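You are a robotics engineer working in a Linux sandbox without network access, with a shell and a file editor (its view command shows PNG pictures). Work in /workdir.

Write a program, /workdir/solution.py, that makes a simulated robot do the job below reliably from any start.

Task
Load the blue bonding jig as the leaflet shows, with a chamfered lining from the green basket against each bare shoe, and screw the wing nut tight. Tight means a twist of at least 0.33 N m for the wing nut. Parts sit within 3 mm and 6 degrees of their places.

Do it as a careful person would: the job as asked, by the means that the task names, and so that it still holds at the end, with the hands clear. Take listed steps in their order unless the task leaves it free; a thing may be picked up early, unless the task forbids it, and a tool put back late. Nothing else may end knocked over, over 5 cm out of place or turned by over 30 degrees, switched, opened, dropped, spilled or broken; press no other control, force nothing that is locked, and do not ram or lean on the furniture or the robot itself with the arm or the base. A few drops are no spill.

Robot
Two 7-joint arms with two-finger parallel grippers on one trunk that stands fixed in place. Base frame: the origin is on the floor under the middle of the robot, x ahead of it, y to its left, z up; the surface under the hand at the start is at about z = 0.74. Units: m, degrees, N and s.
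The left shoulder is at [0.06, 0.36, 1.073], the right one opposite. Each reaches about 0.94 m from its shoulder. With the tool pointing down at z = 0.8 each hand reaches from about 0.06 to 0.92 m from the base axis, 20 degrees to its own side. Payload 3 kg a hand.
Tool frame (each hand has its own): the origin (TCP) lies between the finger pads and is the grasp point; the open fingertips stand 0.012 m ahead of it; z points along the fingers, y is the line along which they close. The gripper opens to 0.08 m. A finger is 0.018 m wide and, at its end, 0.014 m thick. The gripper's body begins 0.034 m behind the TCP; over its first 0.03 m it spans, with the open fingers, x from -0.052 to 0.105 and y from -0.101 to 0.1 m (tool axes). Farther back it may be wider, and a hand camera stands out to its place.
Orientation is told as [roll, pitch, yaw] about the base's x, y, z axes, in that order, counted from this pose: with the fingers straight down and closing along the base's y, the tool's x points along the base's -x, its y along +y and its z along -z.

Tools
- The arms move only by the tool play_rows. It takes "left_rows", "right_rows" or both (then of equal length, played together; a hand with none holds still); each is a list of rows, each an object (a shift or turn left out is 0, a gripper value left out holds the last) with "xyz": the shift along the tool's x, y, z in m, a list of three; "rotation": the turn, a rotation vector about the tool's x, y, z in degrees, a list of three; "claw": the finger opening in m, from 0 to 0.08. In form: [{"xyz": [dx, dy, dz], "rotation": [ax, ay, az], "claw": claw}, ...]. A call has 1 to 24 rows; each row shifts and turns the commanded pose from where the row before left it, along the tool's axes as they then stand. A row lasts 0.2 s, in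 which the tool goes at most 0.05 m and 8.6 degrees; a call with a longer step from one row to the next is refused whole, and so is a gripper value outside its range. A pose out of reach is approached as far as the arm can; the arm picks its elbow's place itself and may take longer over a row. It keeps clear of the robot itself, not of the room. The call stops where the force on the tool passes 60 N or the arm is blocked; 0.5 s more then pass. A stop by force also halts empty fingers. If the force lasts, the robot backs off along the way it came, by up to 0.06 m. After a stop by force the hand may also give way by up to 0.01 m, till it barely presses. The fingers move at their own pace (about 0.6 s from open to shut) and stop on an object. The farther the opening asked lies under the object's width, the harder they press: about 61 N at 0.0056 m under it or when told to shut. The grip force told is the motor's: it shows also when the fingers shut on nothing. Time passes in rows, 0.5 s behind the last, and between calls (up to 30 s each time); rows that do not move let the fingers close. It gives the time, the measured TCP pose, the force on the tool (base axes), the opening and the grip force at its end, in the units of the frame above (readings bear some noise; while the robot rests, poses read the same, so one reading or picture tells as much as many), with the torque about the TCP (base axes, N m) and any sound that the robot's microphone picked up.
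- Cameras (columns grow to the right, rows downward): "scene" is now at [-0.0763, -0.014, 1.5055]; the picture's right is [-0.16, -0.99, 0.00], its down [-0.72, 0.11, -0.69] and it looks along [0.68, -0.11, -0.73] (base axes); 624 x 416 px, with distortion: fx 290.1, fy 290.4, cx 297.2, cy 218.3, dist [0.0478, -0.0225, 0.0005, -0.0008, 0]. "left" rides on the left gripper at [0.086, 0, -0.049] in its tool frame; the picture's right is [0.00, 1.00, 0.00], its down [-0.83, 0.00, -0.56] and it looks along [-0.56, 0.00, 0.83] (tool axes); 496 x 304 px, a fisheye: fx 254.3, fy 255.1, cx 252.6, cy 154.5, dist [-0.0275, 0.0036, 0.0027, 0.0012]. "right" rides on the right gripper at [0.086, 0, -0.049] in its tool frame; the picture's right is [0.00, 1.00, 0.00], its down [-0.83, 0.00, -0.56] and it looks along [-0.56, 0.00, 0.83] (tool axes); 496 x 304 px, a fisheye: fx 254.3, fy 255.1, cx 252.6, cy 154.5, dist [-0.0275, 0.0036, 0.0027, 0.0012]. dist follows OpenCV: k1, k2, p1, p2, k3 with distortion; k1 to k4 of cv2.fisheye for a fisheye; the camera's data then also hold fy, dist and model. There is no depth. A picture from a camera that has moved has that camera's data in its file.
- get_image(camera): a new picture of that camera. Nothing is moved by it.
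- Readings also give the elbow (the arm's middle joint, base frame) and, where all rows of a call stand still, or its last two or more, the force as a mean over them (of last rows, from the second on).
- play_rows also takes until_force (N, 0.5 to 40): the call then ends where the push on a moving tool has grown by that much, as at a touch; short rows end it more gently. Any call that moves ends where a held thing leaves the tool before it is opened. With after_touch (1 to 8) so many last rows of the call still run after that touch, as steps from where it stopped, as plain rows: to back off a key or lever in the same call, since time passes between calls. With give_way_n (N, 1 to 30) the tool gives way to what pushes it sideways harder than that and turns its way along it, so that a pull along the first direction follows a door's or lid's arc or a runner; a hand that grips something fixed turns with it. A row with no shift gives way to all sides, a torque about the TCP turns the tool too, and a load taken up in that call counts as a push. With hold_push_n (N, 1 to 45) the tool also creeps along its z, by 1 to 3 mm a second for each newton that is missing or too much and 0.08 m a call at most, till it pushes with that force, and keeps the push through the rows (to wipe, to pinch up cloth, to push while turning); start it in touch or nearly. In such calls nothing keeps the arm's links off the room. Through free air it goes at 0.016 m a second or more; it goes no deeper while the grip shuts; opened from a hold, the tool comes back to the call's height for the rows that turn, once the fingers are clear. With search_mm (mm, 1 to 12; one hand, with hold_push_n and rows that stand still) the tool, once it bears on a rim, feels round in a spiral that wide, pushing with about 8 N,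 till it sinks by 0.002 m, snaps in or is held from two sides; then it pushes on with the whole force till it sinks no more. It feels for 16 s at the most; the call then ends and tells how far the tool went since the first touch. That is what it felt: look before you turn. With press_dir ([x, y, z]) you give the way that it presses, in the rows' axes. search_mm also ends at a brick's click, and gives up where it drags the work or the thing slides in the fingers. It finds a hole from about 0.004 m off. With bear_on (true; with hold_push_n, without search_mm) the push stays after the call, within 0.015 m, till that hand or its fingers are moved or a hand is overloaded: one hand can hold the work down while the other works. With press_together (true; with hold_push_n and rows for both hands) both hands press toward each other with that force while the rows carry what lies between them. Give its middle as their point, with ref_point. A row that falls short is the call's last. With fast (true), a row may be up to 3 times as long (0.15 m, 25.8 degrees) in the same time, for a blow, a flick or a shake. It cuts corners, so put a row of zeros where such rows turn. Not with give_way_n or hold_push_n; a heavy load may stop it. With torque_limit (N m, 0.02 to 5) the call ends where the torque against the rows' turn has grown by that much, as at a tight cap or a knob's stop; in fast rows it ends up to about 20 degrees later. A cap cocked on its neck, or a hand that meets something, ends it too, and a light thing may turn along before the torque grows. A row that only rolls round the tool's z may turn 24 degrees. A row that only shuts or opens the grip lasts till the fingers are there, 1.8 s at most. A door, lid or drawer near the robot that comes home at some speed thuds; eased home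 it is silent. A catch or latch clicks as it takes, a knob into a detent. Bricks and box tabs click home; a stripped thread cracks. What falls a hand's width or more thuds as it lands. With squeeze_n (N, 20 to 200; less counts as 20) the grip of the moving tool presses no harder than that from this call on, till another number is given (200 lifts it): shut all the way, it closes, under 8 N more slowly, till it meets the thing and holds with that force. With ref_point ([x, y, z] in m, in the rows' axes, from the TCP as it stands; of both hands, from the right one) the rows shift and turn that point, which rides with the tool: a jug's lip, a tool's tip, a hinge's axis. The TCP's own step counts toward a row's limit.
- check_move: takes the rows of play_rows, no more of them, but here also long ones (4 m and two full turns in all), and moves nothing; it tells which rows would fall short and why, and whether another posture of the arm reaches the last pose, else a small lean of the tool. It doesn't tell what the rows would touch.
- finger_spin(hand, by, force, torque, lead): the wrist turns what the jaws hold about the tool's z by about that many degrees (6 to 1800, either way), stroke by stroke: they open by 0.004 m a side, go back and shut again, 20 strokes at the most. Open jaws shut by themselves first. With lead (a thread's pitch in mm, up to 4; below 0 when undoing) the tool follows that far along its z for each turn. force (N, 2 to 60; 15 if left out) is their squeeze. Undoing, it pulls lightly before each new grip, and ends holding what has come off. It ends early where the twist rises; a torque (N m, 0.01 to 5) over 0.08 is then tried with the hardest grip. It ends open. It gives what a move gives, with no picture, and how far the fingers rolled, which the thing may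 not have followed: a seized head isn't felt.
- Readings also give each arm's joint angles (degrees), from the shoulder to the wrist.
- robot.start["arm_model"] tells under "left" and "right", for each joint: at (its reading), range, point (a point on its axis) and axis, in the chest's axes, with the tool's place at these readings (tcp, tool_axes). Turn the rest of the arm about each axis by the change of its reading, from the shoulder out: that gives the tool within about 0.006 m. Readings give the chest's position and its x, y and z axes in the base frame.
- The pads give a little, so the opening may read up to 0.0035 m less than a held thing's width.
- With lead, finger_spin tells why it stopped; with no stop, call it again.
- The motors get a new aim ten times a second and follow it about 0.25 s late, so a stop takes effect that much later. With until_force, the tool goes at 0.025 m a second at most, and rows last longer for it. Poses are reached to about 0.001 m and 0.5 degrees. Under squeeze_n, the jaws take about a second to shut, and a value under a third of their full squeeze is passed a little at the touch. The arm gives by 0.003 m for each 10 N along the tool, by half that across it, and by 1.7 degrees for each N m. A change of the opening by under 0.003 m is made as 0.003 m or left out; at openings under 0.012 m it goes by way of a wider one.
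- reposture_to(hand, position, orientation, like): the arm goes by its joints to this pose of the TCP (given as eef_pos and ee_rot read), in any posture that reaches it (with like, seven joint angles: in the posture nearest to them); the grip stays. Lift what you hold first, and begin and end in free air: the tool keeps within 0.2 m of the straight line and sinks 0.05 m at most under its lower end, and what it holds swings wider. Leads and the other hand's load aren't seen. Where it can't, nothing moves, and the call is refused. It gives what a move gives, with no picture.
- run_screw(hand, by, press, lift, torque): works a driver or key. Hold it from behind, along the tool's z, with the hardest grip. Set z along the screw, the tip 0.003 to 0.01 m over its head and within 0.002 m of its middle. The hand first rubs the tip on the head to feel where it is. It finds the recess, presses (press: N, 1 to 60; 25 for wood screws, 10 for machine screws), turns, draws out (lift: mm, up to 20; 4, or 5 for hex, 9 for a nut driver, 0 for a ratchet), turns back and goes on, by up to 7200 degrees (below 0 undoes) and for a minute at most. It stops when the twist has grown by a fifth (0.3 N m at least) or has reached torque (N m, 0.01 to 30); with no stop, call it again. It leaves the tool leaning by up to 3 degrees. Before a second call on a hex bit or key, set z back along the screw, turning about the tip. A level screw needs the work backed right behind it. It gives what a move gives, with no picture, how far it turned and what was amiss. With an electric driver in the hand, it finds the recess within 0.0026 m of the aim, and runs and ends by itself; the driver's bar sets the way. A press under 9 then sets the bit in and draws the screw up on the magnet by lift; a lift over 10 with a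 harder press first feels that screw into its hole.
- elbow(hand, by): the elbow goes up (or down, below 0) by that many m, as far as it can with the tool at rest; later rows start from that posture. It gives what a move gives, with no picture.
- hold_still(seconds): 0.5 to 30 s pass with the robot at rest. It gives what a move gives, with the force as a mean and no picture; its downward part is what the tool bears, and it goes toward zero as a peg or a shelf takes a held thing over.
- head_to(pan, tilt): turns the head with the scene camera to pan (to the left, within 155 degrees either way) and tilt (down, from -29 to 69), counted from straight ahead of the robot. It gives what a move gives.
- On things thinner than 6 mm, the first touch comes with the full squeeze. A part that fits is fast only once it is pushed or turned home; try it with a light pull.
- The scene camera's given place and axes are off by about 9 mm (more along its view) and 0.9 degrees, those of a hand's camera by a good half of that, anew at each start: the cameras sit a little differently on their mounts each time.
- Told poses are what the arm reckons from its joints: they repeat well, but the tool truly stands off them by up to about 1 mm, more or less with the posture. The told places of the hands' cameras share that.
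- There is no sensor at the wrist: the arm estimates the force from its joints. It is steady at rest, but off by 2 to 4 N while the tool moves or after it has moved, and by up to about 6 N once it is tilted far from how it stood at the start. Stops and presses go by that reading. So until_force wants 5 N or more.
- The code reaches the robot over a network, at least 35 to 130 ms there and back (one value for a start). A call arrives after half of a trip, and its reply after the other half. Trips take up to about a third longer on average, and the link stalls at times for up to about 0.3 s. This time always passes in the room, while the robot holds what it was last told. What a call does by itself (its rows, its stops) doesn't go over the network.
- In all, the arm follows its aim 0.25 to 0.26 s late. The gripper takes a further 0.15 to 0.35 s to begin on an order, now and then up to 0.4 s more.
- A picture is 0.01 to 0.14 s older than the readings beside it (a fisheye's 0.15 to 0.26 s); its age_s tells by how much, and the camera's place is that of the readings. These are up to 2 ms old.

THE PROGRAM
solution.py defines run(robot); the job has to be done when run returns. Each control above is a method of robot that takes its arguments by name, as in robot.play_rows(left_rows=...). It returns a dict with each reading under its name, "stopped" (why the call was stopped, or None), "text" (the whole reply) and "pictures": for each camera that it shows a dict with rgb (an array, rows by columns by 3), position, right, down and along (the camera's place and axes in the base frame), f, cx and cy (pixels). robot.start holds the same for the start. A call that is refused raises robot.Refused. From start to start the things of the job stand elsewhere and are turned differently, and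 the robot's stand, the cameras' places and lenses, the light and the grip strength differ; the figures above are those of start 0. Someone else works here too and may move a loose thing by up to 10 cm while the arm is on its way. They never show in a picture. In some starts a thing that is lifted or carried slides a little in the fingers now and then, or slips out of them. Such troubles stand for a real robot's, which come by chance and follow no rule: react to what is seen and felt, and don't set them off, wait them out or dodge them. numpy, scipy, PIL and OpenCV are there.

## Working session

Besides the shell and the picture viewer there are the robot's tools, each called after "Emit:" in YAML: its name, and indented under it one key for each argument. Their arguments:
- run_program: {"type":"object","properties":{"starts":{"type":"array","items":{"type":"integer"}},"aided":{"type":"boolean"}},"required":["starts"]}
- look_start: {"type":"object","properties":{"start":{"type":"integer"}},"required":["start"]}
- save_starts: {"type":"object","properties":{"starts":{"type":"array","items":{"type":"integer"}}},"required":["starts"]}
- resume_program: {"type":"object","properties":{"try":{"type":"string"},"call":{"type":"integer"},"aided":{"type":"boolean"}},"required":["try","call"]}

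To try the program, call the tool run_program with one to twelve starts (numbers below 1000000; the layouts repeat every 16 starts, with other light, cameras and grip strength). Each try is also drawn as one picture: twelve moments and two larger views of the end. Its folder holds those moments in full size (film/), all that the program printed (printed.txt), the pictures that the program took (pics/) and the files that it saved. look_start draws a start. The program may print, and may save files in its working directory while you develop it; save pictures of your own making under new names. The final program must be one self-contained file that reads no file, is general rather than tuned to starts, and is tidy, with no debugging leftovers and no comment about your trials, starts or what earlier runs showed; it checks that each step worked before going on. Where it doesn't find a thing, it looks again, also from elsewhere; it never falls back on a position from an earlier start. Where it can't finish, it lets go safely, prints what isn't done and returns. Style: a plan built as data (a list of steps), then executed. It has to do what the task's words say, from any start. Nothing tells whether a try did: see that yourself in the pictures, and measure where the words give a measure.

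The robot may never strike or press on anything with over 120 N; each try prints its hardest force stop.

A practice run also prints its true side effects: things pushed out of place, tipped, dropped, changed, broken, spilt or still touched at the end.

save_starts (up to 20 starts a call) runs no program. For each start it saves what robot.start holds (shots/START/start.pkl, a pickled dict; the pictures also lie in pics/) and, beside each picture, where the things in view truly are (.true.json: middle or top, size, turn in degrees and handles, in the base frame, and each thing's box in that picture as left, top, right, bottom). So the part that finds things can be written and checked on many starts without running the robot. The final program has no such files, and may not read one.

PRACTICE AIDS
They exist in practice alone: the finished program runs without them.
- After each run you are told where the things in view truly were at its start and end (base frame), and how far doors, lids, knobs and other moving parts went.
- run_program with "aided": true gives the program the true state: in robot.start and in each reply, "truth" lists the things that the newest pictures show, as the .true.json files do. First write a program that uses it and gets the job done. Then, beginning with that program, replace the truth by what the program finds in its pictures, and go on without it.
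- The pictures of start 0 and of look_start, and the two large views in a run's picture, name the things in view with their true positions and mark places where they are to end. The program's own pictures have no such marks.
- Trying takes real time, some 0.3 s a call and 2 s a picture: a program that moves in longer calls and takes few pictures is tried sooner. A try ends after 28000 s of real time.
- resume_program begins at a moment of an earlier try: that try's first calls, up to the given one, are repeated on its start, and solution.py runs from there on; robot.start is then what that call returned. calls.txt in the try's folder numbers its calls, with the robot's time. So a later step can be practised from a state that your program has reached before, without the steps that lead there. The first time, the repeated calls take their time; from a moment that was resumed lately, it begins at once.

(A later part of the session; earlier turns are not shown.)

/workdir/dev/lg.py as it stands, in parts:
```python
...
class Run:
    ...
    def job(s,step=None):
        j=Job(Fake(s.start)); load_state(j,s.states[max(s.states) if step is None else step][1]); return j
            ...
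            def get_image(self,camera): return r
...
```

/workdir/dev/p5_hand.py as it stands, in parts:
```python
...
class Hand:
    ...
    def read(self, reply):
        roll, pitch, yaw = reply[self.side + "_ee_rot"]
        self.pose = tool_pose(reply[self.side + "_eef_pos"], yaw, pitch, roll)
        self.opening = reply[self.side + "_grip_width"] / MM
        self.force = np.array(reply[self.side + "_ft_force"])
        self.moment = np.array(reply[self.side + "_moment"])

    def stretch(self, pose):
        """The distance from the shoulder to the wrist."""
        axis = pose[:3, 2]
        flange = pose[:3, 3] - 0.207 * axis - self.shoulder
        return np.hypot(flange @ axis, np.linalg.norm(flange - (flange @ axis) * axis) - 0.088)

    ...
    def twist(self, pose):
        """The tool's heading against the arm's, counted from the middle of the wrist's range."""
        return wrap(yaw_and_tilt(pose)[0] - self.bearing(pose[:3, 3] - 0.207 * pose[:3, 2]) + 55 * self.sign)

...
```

Emit:
resume_program:
  try: "013_start3"
  call: 197
  aided: true

```text
start 3: the program ran to its end; ended at 454 s after 72 calls; force stops 0; side effects: bj nut is still touched; picture: runs/016_start3/film.png
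truly, at the start (base frame, m): clamp ring middle [0.567, -0.209, 0.748], turned 20.0 degrees; spreader cone middle [0.651, 0.012, 0.754], turned 90.0 degrees; chamfered lining middle [0.494, 0.206, 0.754], turned -22.0 degrees; bare clutch shoe middle [0.37, -0.128, 0.751], turned -116.0 degrees; chamfered lining middle [0.549, 0.201, 0.754], turned -15.0 degrees; bare clutch shoe middle [0.424, -0.227, 0.751], turned -97.0 degrees; chamfered lining middle [0.599, 0.176, 0.754], turned -8.0 degrees; bare clutch shoe middle [0.33, -0.221, 0.751], turned -162.0 degrees; thick washer middle [0.341, 0.02, 0.755], turned 89.0 degrees; wing nut middle [0.695, -0.064, 0.752], turned 39.0 degrees; green basket middle [0.55, 0.195, 0.779], turned -16.0 degrees; leaflet middle [0.851, 0.004, 0.873], turned -87.0 degrees; red-taped bundle middle [0.496, -0.36, 0.751], turned 79.0 degrees; washer rest middle [0.341, 0.02, 0.747], turned -91.0 degrees; blue-taped bundle middle [0.617, -0.41, 0.751], turned -99.0 degrees
truly, at the end (base frame, m): clamp ring middle [0.503, -0.008, 0.762], turned 34.0 degrees; spreader cone middle [0.503, -0.008, 0.775], turned 61.0 degrees; chamfered lining middle [0.456, -0.008, 0.765], turned 179.0 degrees; bare clutch shoe middle [0.471, -0.008, 0.765], turned -179.0 degrees; chamfered lining middle [0.526, -0.049, 0.765], turned -62.0 degrees; bare clutch shoe middle [0.519, -0.036, 0.765], turned -59.0 degrees; chamfered lining middle [0.525, 0.034, 0.765], turned 61.0 degrees; bare clutch shoe middle [0.518, 0.021, 0.765], turned 61.0 degrees; thick washer middle [0.502, -0.008, 0.79], turned 75.0 degrees; wing nut middle [0.502, -0.008, 0.803], turned -164.0 degrees; washer rest middle [0.341, 0.02, 0.747], turned -91.0 degrees; green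 basket middle [0.551, 0.196, 0.779], turned -16.0 degrees; leaflet middle [0.851, 0.004, 0.873], turned -87.0 degrees; red-taped bundle middle [0.496, -0.36, 0.751], turned 79.0 degrees; blue-taped bundle middle [0.617, -0.41, 0.751], turned -99.0 degrees
.91 twist 90 xy [-1.17  0.  ] F [0.4 3.3 0.4] M [ 0.   -0.07 -0.14] w 48.9
turned z=8.49 above 14.11 twist -90 xy [-0.27 -0.1 ] F [ 0.1  1.9 -1.5] M [-0.05 -0.11 -0.11] w 48.9
shut above 14.61 twist 90 xy [-0.57 -0.1 ] F [-0.2  3.3  0.6] M [ 0.14 -0.01 -0.15] w 48.6
turned z=7.74 above 13.91 twist -91 xy [-0.97  0.1 ] F [-1.2  4.3  1.3] M [-0.03  0.01 -0.05] w 48.6
shut above 13.91 twist 90 xy [-0.97  0.  ] F [1.2 3.  0. ] M [ 0.03  0.1  -0.15] w 48.6
turned z=6.99 above 13.01 twist -90 xy [-0.47  0.1 ] F [-0.3  4.7  2.5] M [-0.1   0.02 -0.05] w 48.6
shut above 12.91 twist 90 xy [-1.17  0.  ] F [1.6 3.  0.1] M [ 0.1   0.03 -0.06] w 48.6
turned z=6.24 above 11.81 twist -91 xy [-0.37  0.  ] F [1.7 4.3 0.3] M [ 0.15  0.21 -0.14] w 48.6
shut above 11.81 twist 90 xy [-0.97 -0.1 ] F [ 1.   3.2 -0.3] M [-0.03  0.07 -0.12] w 48.6
turned z=5.49 above 11.21 twist -90 xy [-0.47 -0.1 ] F [0.4 4.7 0.2] M [-0.14 -0.2  -0.11] w 48.6
shut above 10.61 twist 90 xy [-0.67 -0.1 ] F [1.2 2.8 0.3] M [ 0.14  0.07 -0.07] w 48.9
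turned z=4.74 above 9.91 twist -91 xy [-0.67  0.  ] F [-0.5  3.7 -0.4] M [ 0.03 -0.22 -0.09] w 48.9
shut above 10.01 twist 90 xy [-0.87  0.  ] F [0.4 3.3 0.1] M [-0.08 -0.01 -0.12] w 48.9
turned z=3.99 above 9.01 twist -90 xy [-0.47  0.  ] F [0.4 3.3 0.6] M [ 0.04 -0.23 -0.02] w 48.9
shut above 9.51 twist 90 xy [-1.07  0.  ] F [ 0.8  1.6 -0.7] M [ 0.35  0.06 -0.09] w 48.6
turned z=3.24 above 8.81 twist -91 xy [-0.37  0.1 ] F [ 0.8  4.5 -0.7] M [-0.28 -0.08 -0.12] w 48.6
shut above 9.01 twist 90 xy [-1.27 -0.1 ] F [-3.1  2.1  1.2] M [ 0.29 -0.21 -0.07] w 48.6
turned z=2.49 above 8.11 twist -91 xy [-0.17  0.1 ] F [1.7 5.6 0.8] M [ 0.   -0.21 -0.13] w 48.6
shut above 8.31 twist 90 xy [-1.07 -0.1 ] F [2.  5.4 1.5] M [ 0.16  0.02 -0.04] w 48.6
turned z=1.74 above 7.41 twist -91 xy [-0.37  0.1 ] F [-0.2  4.9  1.5] M [-0.33 -0.09 -0.11] w 48.6
shut above 6.71 twist 90 xy [-0.57  0.1 ] F [-0.4  2.2  0.8] M [ 0.22 -0.09 -0.08] w 48.6
   [269] stopped: stopped in row 5 (right hand): the torque grew by the amount asked; the commanded pose is now the measured one
turned z=0.99 above 6.31 twist 13 xy [-0.37 -1.5 ] F [-2.4 -3.9  2.6] M [ 0.12 -0.09 -0.19] w 48.9
Traceback (most recent call last):
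  File "solution.py", line 1470, in run
    r = hand.roll(by, lead=1.5, torque_limit=0.5); z -= 1.5 * by / 360; say("turned z=%.2f" % z); assert not r
                                                                                                         ^^^^^
AssertionError
```

```bash
cd /workdir && grep -v "^left_\|picture" runs/016_start3/printed.txt | sed 's/np.float64//g' | cut -c1-140 | head -90
```

```text
DBG choose wing nut 4.0 ('right', Grip(place=(0, 0, 3), yaw=0, width=20.3, opening=36, cost=2), 0)
DBG again wing nut 1.62 [-0.23  0.33  0.03  0.   -0.    0.15]
DBG close 0.83 420 [-0.91 -0.08 -0.08  0.   -0.    0.33]
DBG grasp off [-0.21 -0.3   0.42  0.    0.1  -0.13] 0.0
DBG width 20.299999999999997
DBG held 0.75 336 [-0.92 -0.04 -0.55 -0.16 -0.35 -0.31]
DBG held 0.75 338 [-1.77 -0.03 -0.06 -0.07 -0.82 -0.29]
DBG line up [-0.05 -0.16 -0.64 -0.12 -0.03 -0.09] [-1.6  -0.91 -0.01  0.04 -0.55 -0.16]
hover above 17.01 twist 132 xy [0.23 0.1 ] F [-0.1  0.4  0. ] M [ 0.04 -0.1  -0.15] w 20.3
   [214] stopped: stopped in row 6 (right hand): the force on the tool changed by as much as was asked; the commanded pose now lies on the r
touch above 10.61 twist 132 xy [0.03 0.9 ] F [0.  0.5 1. ] M [-0.04  0.03 -0.01] w 20.3
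first above 9.61 twist -90 xy [-1.97  0.  ] F [ 6.1  3.  -2. ] M [ 0.05  0.02 -0.09] w 20.3
nut 0.7400468384074942 [-0.1   0.64 -0.73  1.04 -1.02 -0.03]
shut above 15.61 twist 0 xy [-0.77 -1.4 ] F [-1.9 -2.7 -0.3] M [-0.01  0.03 -0.05] w 48.6
turned z=9.24 above 15.41 twist -90 xy [-2.17  0.  ] F [-2.  -1.2 -0.3] M [ 0.25  0.06 -0.19] w 48.6
shut above 14.91 twist 90 xy [-1.17  0.  ] F [0.4 3.3 0.4] M [ 0.   -0.07 -0.14] w 48.9
turned z=8.49 above 14.11 twist -90 xy [-0.27 -0.1 ] F [ 0.1  1.9 -1.5] M [-0.05 -0.11 -0.11] w 48.9
shut above 14.61 twist 90 xy [-0.57 -0.1 ] F [-0.2  3.3  0.6] M [ 0.14 -0.01 -0.15] w 48.6
turned z=7.74 above 13.91 twist -91 xy [-0.97  0.1 ] F [-1.2  4.3  1.3] M [-0.03  0.01 -0.05] w 48.6
shut above 13.91 twist 90 xy [-0.97  0.  ] F [1.2 3.  0. ] M [ 0.03  0.1  -0.15] w 48.6
turned z=6.99 above 13.01 twist -90 xy [-0.47  0.1 ] F [-0.3  4.7  2.5] M [-0.1   0.02 -0.05] w 48.6
shut above 12.91 twist 90 xy [-1.17  0.  ] F [1.6 3.  0.1] M [ 0.1   0.03 -0.06] w 48.6
turned z=6.24 above 11.81 twist -91 xy [-0.37  0.  ] F [1.7 4.3 0.3] M [ 0.15  0.21 -0.14] w 48.6
shut above 11.81 twist 90 xy [-0.97 -0.1 ] F [ 1.   3.2 -0.3] M [-0.03  0.07 -0.12] w 48.6
turned z=5.49 above 11.21 twist -90 xy [-0.47 -0.1 ] F [0.4 4.7 0.2] M [-0.14 -0.2  -0.11] w 48.6
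shut above 10.61 twist 90 xy [-0.67 -0.1 ] F [1.2 2.8 0.3] M [ 0.14  0.07 -0.07] w 48.9
turned z=4.74 above 9.91 twist -91 xy [-0.67  0.  ] F [-0.5  3.7 -0.4] M [ 0.03 -0.22 -0.09] w 48.9
shut above 10.01 twist 90 xy [-0.87  0.  ] F [0.4 3.3 0.1] M [-0.08 -0.01 -0.12] w 48.9
turned z=3.99 above 9.01 twist -90 xy [-0.47  0.  ] F [0.4 3.3 0.6] M [ 0.04 -0.23 -0.02] w 48.9
shut above 9.51 twist 90 xy [-1.07  0.  ] F [ 0.8  1.6 -0.7] M [ 0.35  0.06 -0.09] w 48.6
turned z=3.24 above 8.81 twist -91 xy [-0.37  0.1 ] F [ 0.8  4.5 -0.7] M [-0.28 -0.08 -0.12] w 48.6
shut above 9.01 twist 90 xy [-1.27 -0.1 ] F [-3.1  2.1  1.2] M [ 0.29 -0.21 -0.07] w 48.6
turned z=2.49 above 8.11 twist -91 xy [-0.17  0.1 ] F [1.7 5.6 0.8] M [ 0.   -0.21 -0.13] w 48.6
shut above 8.31 twist 90 xy [-1.07 -0.1 ] F [2.  5.4 1.5] M [ 0.16  0.02 -0.04] w 48.6
turned z=1.74 above 7.41 twist -91 xy [-0.37  0.1 ] F [-0.2  4.9  1.5] M [-0.33 -0.09 -0.11] w 48.6
shut above 6.71 twist 90 xy [-0.57  0.1 ] F [-0.4  2.2  0.8] M [ 0.22 -0.09 -0.08] w 48.6
   [269] stopped: stopped in row 5 (right hand): the torque grew by the amount asked; the commanded pose is now the measured one
turned z=0.99 above 6.31 twist 13 xy [-0.37 -1.5 ] F [-2.4 -3.9  2.6] M [ 0.12 -0.09 -0.19] w 48.9
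Traceback (most recent call last):
  File "solution.py", line 1470, in run
    r = hand.roll(by, lead=1.5, torque_limit=0.5); z -= 1.5 * by / 360; say("turned z=%.2f" % z); assert not r
                                                                                                         ^^^^^
AssertionError
```

```bash
cd /workdir && cat > solution.py <<'EOF'
import numpy as np
def run(robot):
    def show(s, r): print(s, r["right_ee_rot"][2], r["right_eef_pos"], r["right_moment"], r["right_ft_force"], r["right_grip_width"], (r["stopped"] or "")[:40], r.get("sound"))
    row = lambda a: {"xyz": [0, 0, 0.0015 * a / 360], "rotation": [0, 0, a]}
    show("start", robot.start)
    r = robot.play_rows(right_rows=[row(9)] * 5); show("45", r)
    for i in range(30):
        r = robot.play_rows(right_rows=[row(1.5), row(1.5), row(0), row(0), row(0)]); show(48 + 3 * i, r)
        if r["right_moment"][2] > 1.0: break
    print(r["text"][-900:])
    print([t for t in r.get("truth", []) if "nut" in t["name"]])
    r = robot.hold_still(seconds=2); show("hold", r)
EOF
```

```text
(no output)
```

Emit:
resume_program:
  try: "016_start3"
  call: 268
  aided: true

```text
start 3: the program ran to its end; ended at 504 s after 32 calls; force stops 0; side effects: bj nut is still touched; picture: runs/017_start3/film.png
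truly, at the start (base frame, m): clamp ring middle [0.567, -0.209, 0.748], turned 20.0 degrees; spreader cone middle [0.651, 0.012, 0.754], turned 90.0 degrees; chamfered lining middle [0.494, 0.206, 0.754], turned -22.0 degrees; bare clutch shoe middle [0.37, -0.128, 0.751], turned -116.0 degrees; chamfered lining middle [0.549, 0.201, 0.754], turned -15.0 degrees; bare clutch shoe middle [0.424, -0.227, 0.751], turned -97.0 degrees; chamfered lining middle [0.599, 0.176, 0.754], turned -8.0 degrees; bare clutch shoe middle [0.33, -0.221, 0.751], turned -162.0 degrees; thick washer middle [0.341, 0.02, 0.755], turned 89.0 degrees; wing nut middle [0.695, -0.064, 0.752], turned 39.0 degrees; green basket middle [0.55, 0.195, 0.779], turned -16.0 degrees; leaflet middle [0.851, 0.004, 0.873], turned -87.0 degrees; red-taped bundle middle [0.496, -0.36, 0.751], turned 79.0 degrees; washer rest middle [0.341, 0.02, 0.747], turned -91.0 degrees; blue-taped bundle middle [0.617, -0.41, 0.751], turned -99.0 degrees
truly, at the end (base frame, m): clamp ring middle [0.503, -0.008, 0.762], turned 34.0 degrees; spreader cone middle [0.503, -0.008, 0.775], turned 61.0 degrees; chamfered lining middle [0.456, -0.008, 0.765], turned 179.0 degrees; bare clutch shoe middle [0.471, -0.008, 0.765], turned -179.0 degrees; chamfered lining middle [0.526, -0.049, 0.765], turned -62.0 degrees; bare clutch shoe middle [0.519, -0.036, 0.765], turned -59.0 degrees; bare clutch shoe middle [0.518, 0.021, 0.765], turned 61.0 degrees; thick washer middle [0.502, -0.008, 0.79], turned 68.0 degrees; wing nut middle [0.502, -0.008, 0.803], turned -156.0 degrees; washer rest middle [0.341, 0.02, 0.747], turned -91.0 degrees; green basket middle [0.551, 0.196, 0.779], turned -16.0 degrees; leaflet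 middle [0.851, 0.004, 0.873], turned -87.0 degrees; red-taped bundle middle [0.496, -0.36, 0.751], turned 79.0 degrees; blue-taped bundle middle [0.617, -0.41, 0.751], turned -99.0 degrees
0082, 0.812] [0.14, 0.14, 0.55] [0.9, 1.1, -0.5] 0.0489  None
90 94.7 [0.5023, -0.0086, 0.8121] [0.07, 0.04, 0.75] [-0.5, -0.4, 1.4] 0.0489  None
93 91.9 [0.5023, -0.0081, 0.8121] [0.07, -0.2, 0.72] [1.3, 0.8, 0.0] 0.0489  None
96 88.9 [0.5022, -0.0084, 0.8121] [0.03, -0.2, 0.63] [0.1, 0.7, 0.0] 0.0489  None
99 86.0 [0.5022, -0.0083, 0.8122] [0.12, -0.33, 0.78] [-1.1, 0.3, 0.3] 0.0489  None
102 82.8 [0.5022, -0.0081, 0.8122] [0.01, -0.25, 0.97] [-0.1, 2.4, -0.5] 0.0486  None
105 79.5 [0.5021, -0.0086, 0.8122] [0.0, 0.48, 0.56] [-0.2, 0.5, 0.1] 0.0486  None
108 76.3 [0.5021, -0.0086, 0.8123] [0.15, 0.51, 0.47] [-0.3, -1.0, 0.8] 0.0486  None
111 73.2 [0.5022, -0.0082, 0.8124] [0.18, 0.33, 0.37] [-1.4, -0.9, 1.3] 0.0484  None
114 69.9 [0.502, -0.0086, 0.8124] [-0.05, -0.46, 0.14] [-2.1, -0.6, -1.0] 0.0478  None
117 66.7 [0.5019, -0.0086, 0.8125] [0.1, 0.53, -0.03] [0.8, 0.1, -0.7] 0.0473  None
120 63.1 [0.502, -0.0084, 0.8123] [0.0, 0.41, -0.25] [1.8, 0.6, -0.9] 0.0463  None
123 59.5 [0.4951, -0.0089, 0.8122] [0.08, 0.47, -0.55] [-17.1, -4.4, 6.2] 0.0307  None
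126 56.9 [0.5012, -0.0091, 0.8123] [0.04, 0.04, -0.21] [-3.8, -1.3, 2.7] 0.0192  None
129 54.6 [0.5014, -0.0087, 0.8123] [0.05, -0.06, -0.04] [-3.1, -0.7, 1.1] 0.019  None
132 51.2 [0.5018, -0.0084, 0.8124] [-0.1, 0.03, -0.23] [-2.7, -0.2, 0.4] 0.019  None
135 48.4 [0.5019, -0.0083, 0.8124] [-0.12, 0.08, 0.05] [-0.4, 0.5, 0.9] 0.0187  None
time: 501.7
left_eef_pos: [0.2994, 0.6599, 1.0798]
left_ee_rot: [-0.1, 0.1, 50.0]
left_ft_force: [0.6, -0.1, 1.1]
left_mean force: [0.57, -0.08, 1.07]
left_moment: [-0.01, 0.01, -0.1]
left_grip_width: 0.0801
left_grasp_force: 0.1
left_joint angles: [-25.9, -32.1, -23.3, 146.2, -13.4, 64.4, 10.0]
left_elbow: [-0.047, 0.344, 1.381]
right_eef_pos: [0.5019, -0.0083, 0.8124]
right_ee_rot: [0.2, 0.2, 48.4]
right_ft_force: [-0.4, 0.5, 0.9]
right_mean force: [-0.68, 0.64, 0.96]
right_moment: [-0.12, 0.08, 0.05]
right_grip_width: 0.0187
right_grasp_force: 46.7
right_joint angles: [20.6, 28.8, 17.0, 123.1, -15.8, 30.3, 0.8]
right_elbow: [0.2591, -0.26, 1.3121]
right joints allow a turn about the tool's z of: [170.0, -240.0]
chest position: [0.0, 0.0002, 1.0732]
chest axes: [[1.0, 0.0, 0.0], [0.0, 1.0, 0.0], [0.0, 0.0, 1.0]]
head pan, tilt: [-1.3, 52.5]
[{'name': 'wing nut', 'centre': [0.502, -0.008, 0.803], 'size': [0.05, 0.021, 0.023], 'yaw': -156.0, 'tilt': 0, 'foot_top_z': [0.792, 0.814]}]
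hold 48.4 [0.5019, -0.0083, 0.8124] [-0.16, 0.05, 0.06] [-0.2, 0.2, 0.9] 0.0187  None
```

```bash
cd /workdir && head -36 runs/017_start3/printed.txt | cut -c1-160
```

```text
start -176.7 [0.5024, -0.0077, 0.8119] [0.22, -0.09, -0.08] [-0.4, 2.2, 0.8] 0.0486  None
45 138.7 [0.5023, -0.0079, 0.8118] [0.08, 0.06, 0.04] [1.0, 2.8, -0.1] 0.0486  None
48 135.7 [0.5023, -0.008, 0.8118] [-0.02, 0.09, 0.02] [0.4, 4.0, -0.2] 0.0486  None
51 132.6 [0.5023, -0.008, 0.8118] [0.08, -0.03, 0.16] [0.7, 3.8, -0.6] 0.0486  None
54 129.6 [0.5023, -0.008, 0.8117] [0.01, -0.14, 0.04] [0.6, 4.9, -0.7] 0.0486  None
57 126.8 [0.5023, -0.008, 0.8117] [-0.03, -0.09, 0.03] [-0.4, 3.2, 1.7] 0.0486  None
60 124.0 [0.5023, -0.008, 0.8117] [0.03, -0.06, 0.15] [1.6, 4.2, 0.0] 0.0486  None
63 120.8 [0.5023, -0.008, 0.8117] [-0.04, -0.09, 0.1] [0.0, 3.2, -0.8] 0.0486  None
66 118.0 [0.5023, -0.008, 0.8117] [-0.05, 0.02, 0.24] [1.5, 4.0, -0.1] 0.0486  None
69 115.1 [0.5022, -0.008, 0.8117] [-0.09, -0.1, 0.38] [1.1, 5.2, 0.2] 0.0486  None
72 112.2 [0.5022, -0.008, 0.8117] [-0.09, -0.06, 0.29] [0.5, 4.3, -0.4] 0.0486  None
75 109.3 [0.5022, -0.008, 0.8117] [0.05, -0.08, 0.42] [0.4, 4.1, -0.6] 0.0486  None
78 106.3 [0.5022, -0.008, 0.8117] [0.11, -0.24, 0.45] [0.2, 3.8, -1.5] 0.0486  None
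81 103.7 [0.5022, -0.0081, 0.8117] [0.09, -0.03, 0.55] [0.6, 4.1, -0.4] 0.0486  None
84 100.5 [0.5023, -0.0084, 0.812] [0.17, -0.41, 0.72] [-1.6, -1.3, 1.3] 0.0489  None
87 97.6 [0.5023, -0.0082, 0.812] [0.14, 0.14, 0.55] [0.9, 1.1, -0.5] 0.0489  None
90 94.7 [0.5023, -0.0086, 0.8121] [0.07, 0.04, 0.75] [-0.5, -0.4, 1.4] 0.0489  None
93 91.9 [0.5023, -0.0081, 0.8121] [0.07, -0.2, 0.72] [1.3, 0.8, 0.0] 0.0489  None
96 88.9 [0.5022, -0.0084, 0.8121] [0.03, -0.2, 0.63] [0.1, 0.7, 0.0] 0.0489  None
99 86.0 [0.5022, -0.0083, 0.8122] [0.12, -0.33, 0.78] [-1.1, 0.3, 0.3] 0.0489  None
102 82.8 [0.5022, -0.0081, 0.8122] [0.01, -0.25, 0.97] [-0.1, 2.4, -0.5] 0.0486  None
105 79.5 [0.5021, -0.0086, 0.8122] [0.0, 0.48, 0.56] [-0.2, 0.5, 0.1] 0.0486  None
108 76.3 [0.5021, -0.0086, 0.8123] [0.15, 0.51, 0.47] [-0.3, -1.0, 0.8] 0.0486  None
111 73.2 [0.5022, -0.0082, 0.8124] [0.18, 0.33, 0.37] [-1.4, -0.9, 1.3] 0.0484  None
114 69.9 [0.502, -0.0086, 0.8124] [-0.05, -0.46, 0.14] [-2.1, -0.6, -1.0] 0.0478  None
117 66.7 [0.5019, -0.0086, 0.8125] [0.1, 0.53, -0.03] [0.8, 0.1, -0.7] 0.0473  None
120 63.1 [0.502, -0.0084, 0.8123] [0.0, 0.41, -0.25] [1.8, 0.6, -0.9] 0.0463  None
123 59.5 [0.4951, -0.0089, 0.8122] [0.08, 0.47, -0.55] [-17.1, -4.4, 6.2] 0.0307  None
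126 56.9 [0.5012, -0.0091, 0.8123] [0.04, 0.04, -0.21] [-3.8, -1.3, 2.7] 0.0192  None
129 54.6 [0.5014, -0.0087, 0.8123] [0.05, -0.06, -0.04] [-3.1, -0.7, 1.1] 0.019  None
132 51.2 [0.5018, -0.0084, 0.8124] [-0.1, 0.03, -0.23] [-2.7, -0.2, 0.4] 0.019  None
135 48.4 [0.5019, -0.0083, 0.8124] [-0.12, 0.08, 0.05] [-0.4, 0.5, 0.9] 0.0187  None
time: 501.7
left_eef_pos: [0.2994, 0.6599, 1.0798]
left_ee_rot: [-0.1, 0.1, 50.0]
left_ft_force: [0.6, -0.1, 1.1]
```

```bash
cd /workdir && cat > solution.py <<'EOF'
import numpy as np
def run(robot):
    def show(s, r): print(s, r["right_ee_rot"][2], r["right_eef_pos"], r["right_moment"], r["right_ft_force"], r["right_grip_width"], (r["stopped"] or "")[:40], [l for l in r["text"].splitlines() if not l.startswith(("left", "right", "chest", "head", "time"))])
    row = lambda a: {"xyz": [0, 0, 0.0015 * a / 360], "rotation": [0, 0, a]}
    robot.play_rows(right_rows=[{"claw": 0.062}])
    robot.play_rows(right_rows=[row(18)] * 5 + [{"xyz": [0, 0, 0.0015]}] * 3)
    r = robot.play_rows(right_rows=[{"claw": 0.0}]); show("shut", r)
    r = robot.play_rows(right_rows=[row(9)] * 5); show("45", r)
    for i in range(26):
        r = robot.play_rows(right_rows=[row(2.5), row(2.5), row(0), row(0), row(0)]); show(50 + 5 * i, r)
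        if r["right_moment"][2] > 3.0: break
    robot.get_image(camera="right")
EOF
```

```text
(no output)
```

Emit:
resume_program:
  try: "016_start3"
  call: 268

```text
start 3: the program ran to its end; ended at 500 s after 31 calls; force stops 0; side effects: bj nut is still touched; picture: runs/018_start3/film.png
truly, at the start (base frame, m): clamp ring middle [0.567, -0.209, 0.748], turned 20.0 degrees; spreader cone middle [0.651, 0.012, 0.754], turned 90.0 degrees; chamfered lining middle [0.494, 0.206, 0.754], turned -22.0 degrees; bare clutch shoe middle [0.37, -0.128, 0.751], turned -116.0 degrees; chamfered lining middle [0.549, 0.201, 0.754], turned -15.0 degrees; bare clutch shoe middle [0.424, -0.227, 0.751], turned -97.0 degrees; chamfered lining middle [0.599, 0.176, 0.754], turned -8.0 degrees; bare clutch shoe middle [0.33, -0.221, 0.751], turned -162.0 degrees; thick washer middle [0.341, 0.02, 0.755], turned 89.0 degrees; wing nut middle [0.695, -0.064, 0.752], turned 39.0 degrees; green basket middle [0.55, 0.195, 0.779], turned -16.0 degrees; leaflet middle [0.851, 0.004, 0.873], turned -87.0 degrees; red-taped bundle middle [0.496, -0.36, 0.751], turned 79.0 degrees; washer rest middle [0.341, 0.02, 0.747], turned -91.0 degrees; blue-taped bundle middle [0.617, -0.41, 0.751], turned -99.0 degrees
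truly, at the end (base frame, m): clamp ring middle [0.503, -0.008, 0.762], turned 34.0 degrees; spreader cone middle [0.503, -0.008, 0.775], turned 61.0 degrees; chamfered lining middle [0.456, -0.008, 0.765], turned 179.0 degrees; bare clutch shoe middle [0.471, -0.008, 0.765], turned -179.0 degrees; bare clutch shoe middle [0.519, -0.036, 0.765], turned -59.0 degrees; chamfered lining middle [0.525, 0.034, 0.765], turned 61.0 degrees; bare clutch shoe middle [0.518, 0.021, 0.765], turned 61.0 degrees; thick washer middle [0.502, -0.008, 0.79], turned 66.0 degrees; wing nut middle [0.502, -0.008, 0.803], turned 147.0 degrees; washer rest middle [0.341, 0.02, 0.747], turned -91.0 degrees; green basket middle [0.551, 0.196, 0.779], turned -16.0 degrees; leaflet middle [0.851, 0.004, 0.873], turned -87.0 degrees; red-taped bundle middle [0.496, -0.36, 0.751], turned 79.0 degrees; blue-taped bundle middle [0.617, -0.41, 0.751], turned -99.0 degrees
shut 93.4 [0.5026, -0.0088, 0.8076] [-0.13, -0.11, -0.07] [-1.1, 0.8, 1.2] 0.02  []
45 48.4 [0.5016, -0.0084, 0.8074] [0.13, -0.06, 0.24] [-3.3, 0.8, 0.5] 0.02  []
50 43.2 [0.5015, -0.0084, 0.8074] [0.22, -0.03, -0.03] [-3.4, -0.4, 2.1] 0.02  []
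55 38.5 [0.5014, -0.0083, 0.8074] [0.33, 0.06, 0.06] [-3.2, -0.1, 1.2] 0.02  []
60 33.6 [0.5014, -0.0082, 0.8074] [0.08, -0.1, 0.15] [-4.7, -1.7, 1.8] 0.02  []
65 28.8 [0.5014, -0.0081, 0.8074] [-0.07, 0.06, 0.25] [-3.1, 0.3, 1.4] 0.02  []
70 23.7 [0.5019, -0.0079, 0.8072] [0.0, -0.1, 0.25] [-1.4, 3.7, 0.6] 0.0203  []
75 18.7 [0.5018, -0.0079, 0.8072] [-0.05, -0.1, 0.16] [-3.4, 0.6, 0.2] 0.0203  []
80 13.4 [0.5015, -0.0079, 0.8072] [0.0, 0.05, 0.07] [-3.8, 4.2, -0.2] 0.02  []
85 8.6 [0.502, -0.0078, 0.8072] [0.1, 0.14, -0.03] [0.0, 3.2, -1.4] 0.0198  []
90 3.3 [0.5019, -0.0078, 0.8072] [0.04, -0.02, -0.07] [-4.1, 3.9, 0.3] 0.0192  []
95 -1.3 [0.5019, -0.0078, 0.8073] [-0.15, 0.07, 0.13] [-3.0, 2.3, 1.7] 0.019  []
100 -6.0 [0.5018, -0.0077, 0.8073] [-0.04, 0.21, 0.35] [1.2, 5.1, -0.2] 0.019  []
105 -10.8 [0.5018, -0.0077, 0.8072] [0.18, -0.19, 0.38] [0.6, 4.0, 0.2] 0.019  []
110 -15.8 [0.5021, -0.0077, 0.8072] [0.07, -0.17, 0.43] [1.0, 5.8, -0.3] 0.0192  []
115 -20.9 [0.502, -0.0076, 0.8073] [-0.18, 0.17, 0.22] [-0.2, 4.4, -0.1] 0.0198  []
120 -25.9 [0.5025, -0.0078, 0.8074] [0.13, -0.23, 0.38] [-2.6, 3.4, 0.3] 0.02  []
125 -30.6 [0.5026, -0.0078, 0.8074] [0.11, -0.45, 0.43] [-2.8, 3.3, -0.8] 0.0203  []
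130 -35.4 [0.5025, -0.0078, 0.8074] [0.14, -0.39, 0.56] [-1.5, 4.1, -0.9] 0.0203  []
135 -40.2 [0.5025, -0.0078, 0.8074] [0.21, -0.39, 0.63] [1.2, 4.7, -0.1] 0.0203  []
140 -44.7 [0.5024, -0.0078, 0.8074] [0.2, -0.38, 0.99] [-3.6, 1.3, 0.7] 0.0205  []
145 -49.5 [0.5024, -0.0078, 0.8074] [0.14, -0.61, 1.06] [-0.1, 3.1, -0.2] 0.0208  []
150 -54.2 [0.5024, -0.0078, 0.8074] [0.03, -0.05, 1.42] [-2.3, 2.3, 0.7] 0.0208  []
155 -58.8 [0.5024, -0.0078, 0.8075] [0.0, -0.73, 1.46] [0.4, 3.9, -0.2] 0.0208  []
160 -63.7 [0.5024, -0.0078, 0.8075] [-0.16, -0.43, 1.51] [2.8, 5.1, 0.4] 0.0211  []
165 -68.3 [0.5023, -0.0078, 0.8075] [0.09, 0.81, 1.78] [3.3, 4.1, 0.7] 0.0213  []
170 -73.1 [0.5023, -0.0077, 0.8075] [0.18, 0.62, 2.19] [-1.4, 4.1, 0.7] 0.0216  []
175 -77.8 [0.5023, -0.0077, 0.8075] [0.45, 0.8, 2.22] [2.8, 3.0, -0.6] 0.0221  []
```

```bash
cd /workdir && head -12 runs/018_start3/printed.txt | cut -c1-160
```

```text
shut 93.4 [0.5026, -0.0088, 0.8076] [-0.13, -0.11, -0.07] [-1.1, 0.8, 1.2] 0.02  []
45 48.4 [0.5016, -0.0084, 0.8074] [0.13, -0.06, 0.24] [-3.3, 0.8, 0.5] 0.02  []
50 43.2 [0.5015, -0.0084, 0.8074] [0.22, -0.03, -0.03] [-3.4, -0.4, 2.1] 0.02  []
55 38.5 [0.5014, -0.0083, 0.8074] [0.33, 0.06, 0.06] [-3.2, -0.1, 1.2] 0.02  []
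60 33.6 [0.5014, -0.0082, 0.8074] [0.08, -0.1, 0.15] [-4.7, -1.7, 1.8] 0.02  []
65 28.8 [0.5014, -0.0081, 0.8074] [-0.07, 0.06, 0.25] [-3.1, 0.3, 1.4] 0.02  []
70 23.7 [0.5019, -0.0079, 0.8072] [0.0, -0.1, 0.25] [-1.4, 3.7, 0.6] 0.0203  []
75 18.7 [0.5018, -0.0079, 0.8072] [-0.05, -0.1, 0.16] [-3.4, 0.6, 0.2] 0.0203  []
80 13.4 [0.5015, -0.0079, 0.8072] [0.0, 0.05, 0.07] [-3.8, 4.2, -0.2] 0.02  []
85 8.6 [0.502, -0.0078, 0.8072] [0.1, 0.14, -0.03] [0.0, 3.2, -1.4] 0.0198  []
90 3.3 [0.5019, -0.0078, 0.8072] [0.04, -0.02, -0.07] [-4.1, 3.9, 0.3] 0.0192  []
95 -1.3 [0.5019, -0.0078, 0.8073] [-0.15, 0.07, 0.13] [-3.0, 2.3, 1.7] 0.019  []
```

```bash
cd /workdir/dev && cat > d5.py <<'EOF'
from lg import *
r=Run('012_start3'); j=r.job(); h=j.hands[1]
for i in range(136,len(r.log)):
    n,kw,rep=r.log[i]
    if n=='play_rows':
        h.read(rep); print(i,len(kw.get('left_rows',[])),rep['left_eef_pos'],rep['left_ee_rot'],rep['left_joint angles'],h.stretch(h.pose),h.twist(h.pose),rep['stopped'])
print(rep['text'])
print([ (x['range'] if isinstance(x,dict) else x) for x in r.start['arm_model']['left']['range']])
for n,kw,rep in r.log[-3:]:
    if n=='play_rows': print(np.array([w['xyz']+w['rotation'] for w in kw['left_rows']]))
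EOF
python d5.py | cut -c1-220
```

```text
136 7 [0.4869, -0.0139, 0.857] [-0.2, -5.0, 20.4] [41.4, 21.4, 0.3, 125.5, -8.7, 30.9, 69.4] 0.47090763726653884 118.213044094873 None
138 17 [0.1982, -0.26, 0.91] [0.0, 8.3, -61.3] [35.3, 41.7, 49.9, 98.4, -31.3, 64.6, 34.7] 0.5795324474614674 70.4214157730656 None
time: 267.1
left_eef_pos: [0.1982, -0.26, 0.91]
left_ee_rot: [0.0, 8.3, -61.3]
left_ft_force: [0.9, 0.4, -0.2]
left_moment: [0.03, 0.09, 0.01]
left_grip_width: 0.0801
left_grasp_force: 0.0
left_joint angles: [35.3, 41.7, 49.9, 98.4, -31.3, 64.6, 34.7]
left_elbow: [0.2271, 0.1641, 1.274]
left hand out of reach, approached as far as the arm can: row 13 (row 13: the arm would meet the other arm; short by 0.021 m and 4.0 degrees)
right_eef_pos: [0.2989, -0.6605, 1.0795]
right_ee_rot: [0.1, -0.1, -49.9]
right_ft_force: [0.5, 0.6, 0.1]
right_moment: [0.07, 0.15, -0.18]
right_grip_width: 0.0801
right_grasp_force: 0.1
right_joint angles: [-9.4, -37.5, -37.6, 145.6, -23.7, 67.5, 18.6]
right_elbow: [-0.087, -0.387, 1.363]
left joints allow a turn about the tool's z of: [10.0, 0.0]
chest position: [0.0, 0.0002, 1.0732]
chest axes: [[1.0, 0.0, 0.0], [0.0, 1.0, 0.0], [0.0, 0.0, 1.0]]
head pan, tilt: [-1.3, 52.5]
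[[-164.0, 164.0], [-99.0, 99.0], [-164.0, 164.0], [6.0, 174.0], [-164.0, 164.0], [-33.0, 179.0], [-209.0, 119.0]]
[[ 0.01  0.    0.   -0.85 -4.5   2.36]
 [ 0.01  0.    0.   -0.66 -4.5   2.42]
 [ 0.01  0.    0.   -0.47 -4.5   2.46]
 [ 0.01 -0.    0.   -0.27 -4.5   2.49]
 [ 0.01 -0.    0.   -0.08 -4.5   2.5 ]
 [ 0.01 -0.   -0.    0.12 -4.5   2.5 ]
 [ 0.    0.    0.    0.    0.   -0.  ]]
[[ 0.03 -0.01 -0.01  0.52  1.06  6.6 ]
 [ 0.03 -0.01 -0.01  0.39  1.06  6.61]
 [ 0.03 -0.02 -0.01  0.27  1.06  6.62]
 [ 0.02 -0.02 -0.01  0.15  1.06  6.62]
 [ 0.02 -0.02 -0.    0.03  1.06  6.62]
 [ 0.02 -0.02 -0.   -0.1   1.06  6.62]
 [ 0.02 -0.03 -0.   -0.22  1.06  6.62]
 [ 0.01 -0.03 -0.   -0.34  1.06  6.61]
 [ 0.01 -0.03 -0.   -0.47  1.06  6.61]
 [ 0.01 -0.03 -0.   -0.59  1.06  6.6 ]
 [ 0.   -0.03 -0.   -0.71  1.06  6.58]
 [-0.   -0.03 -0.   -0.83  1.06  6.57]
 [-0.   -0.03 -0.   -0.95  1.06  6.55]
 [-0.01 -0.03 -0.01 -1.08  1.06  6.53]
 [-0.01 -0.03 -0.01 -1.2   1.06  6.51]
 [-0.01 -0.03 -0.01 -1.32  1.06  6.49]
 [ 0.   -0.    0.    0.    0.   -0.  ]]
```

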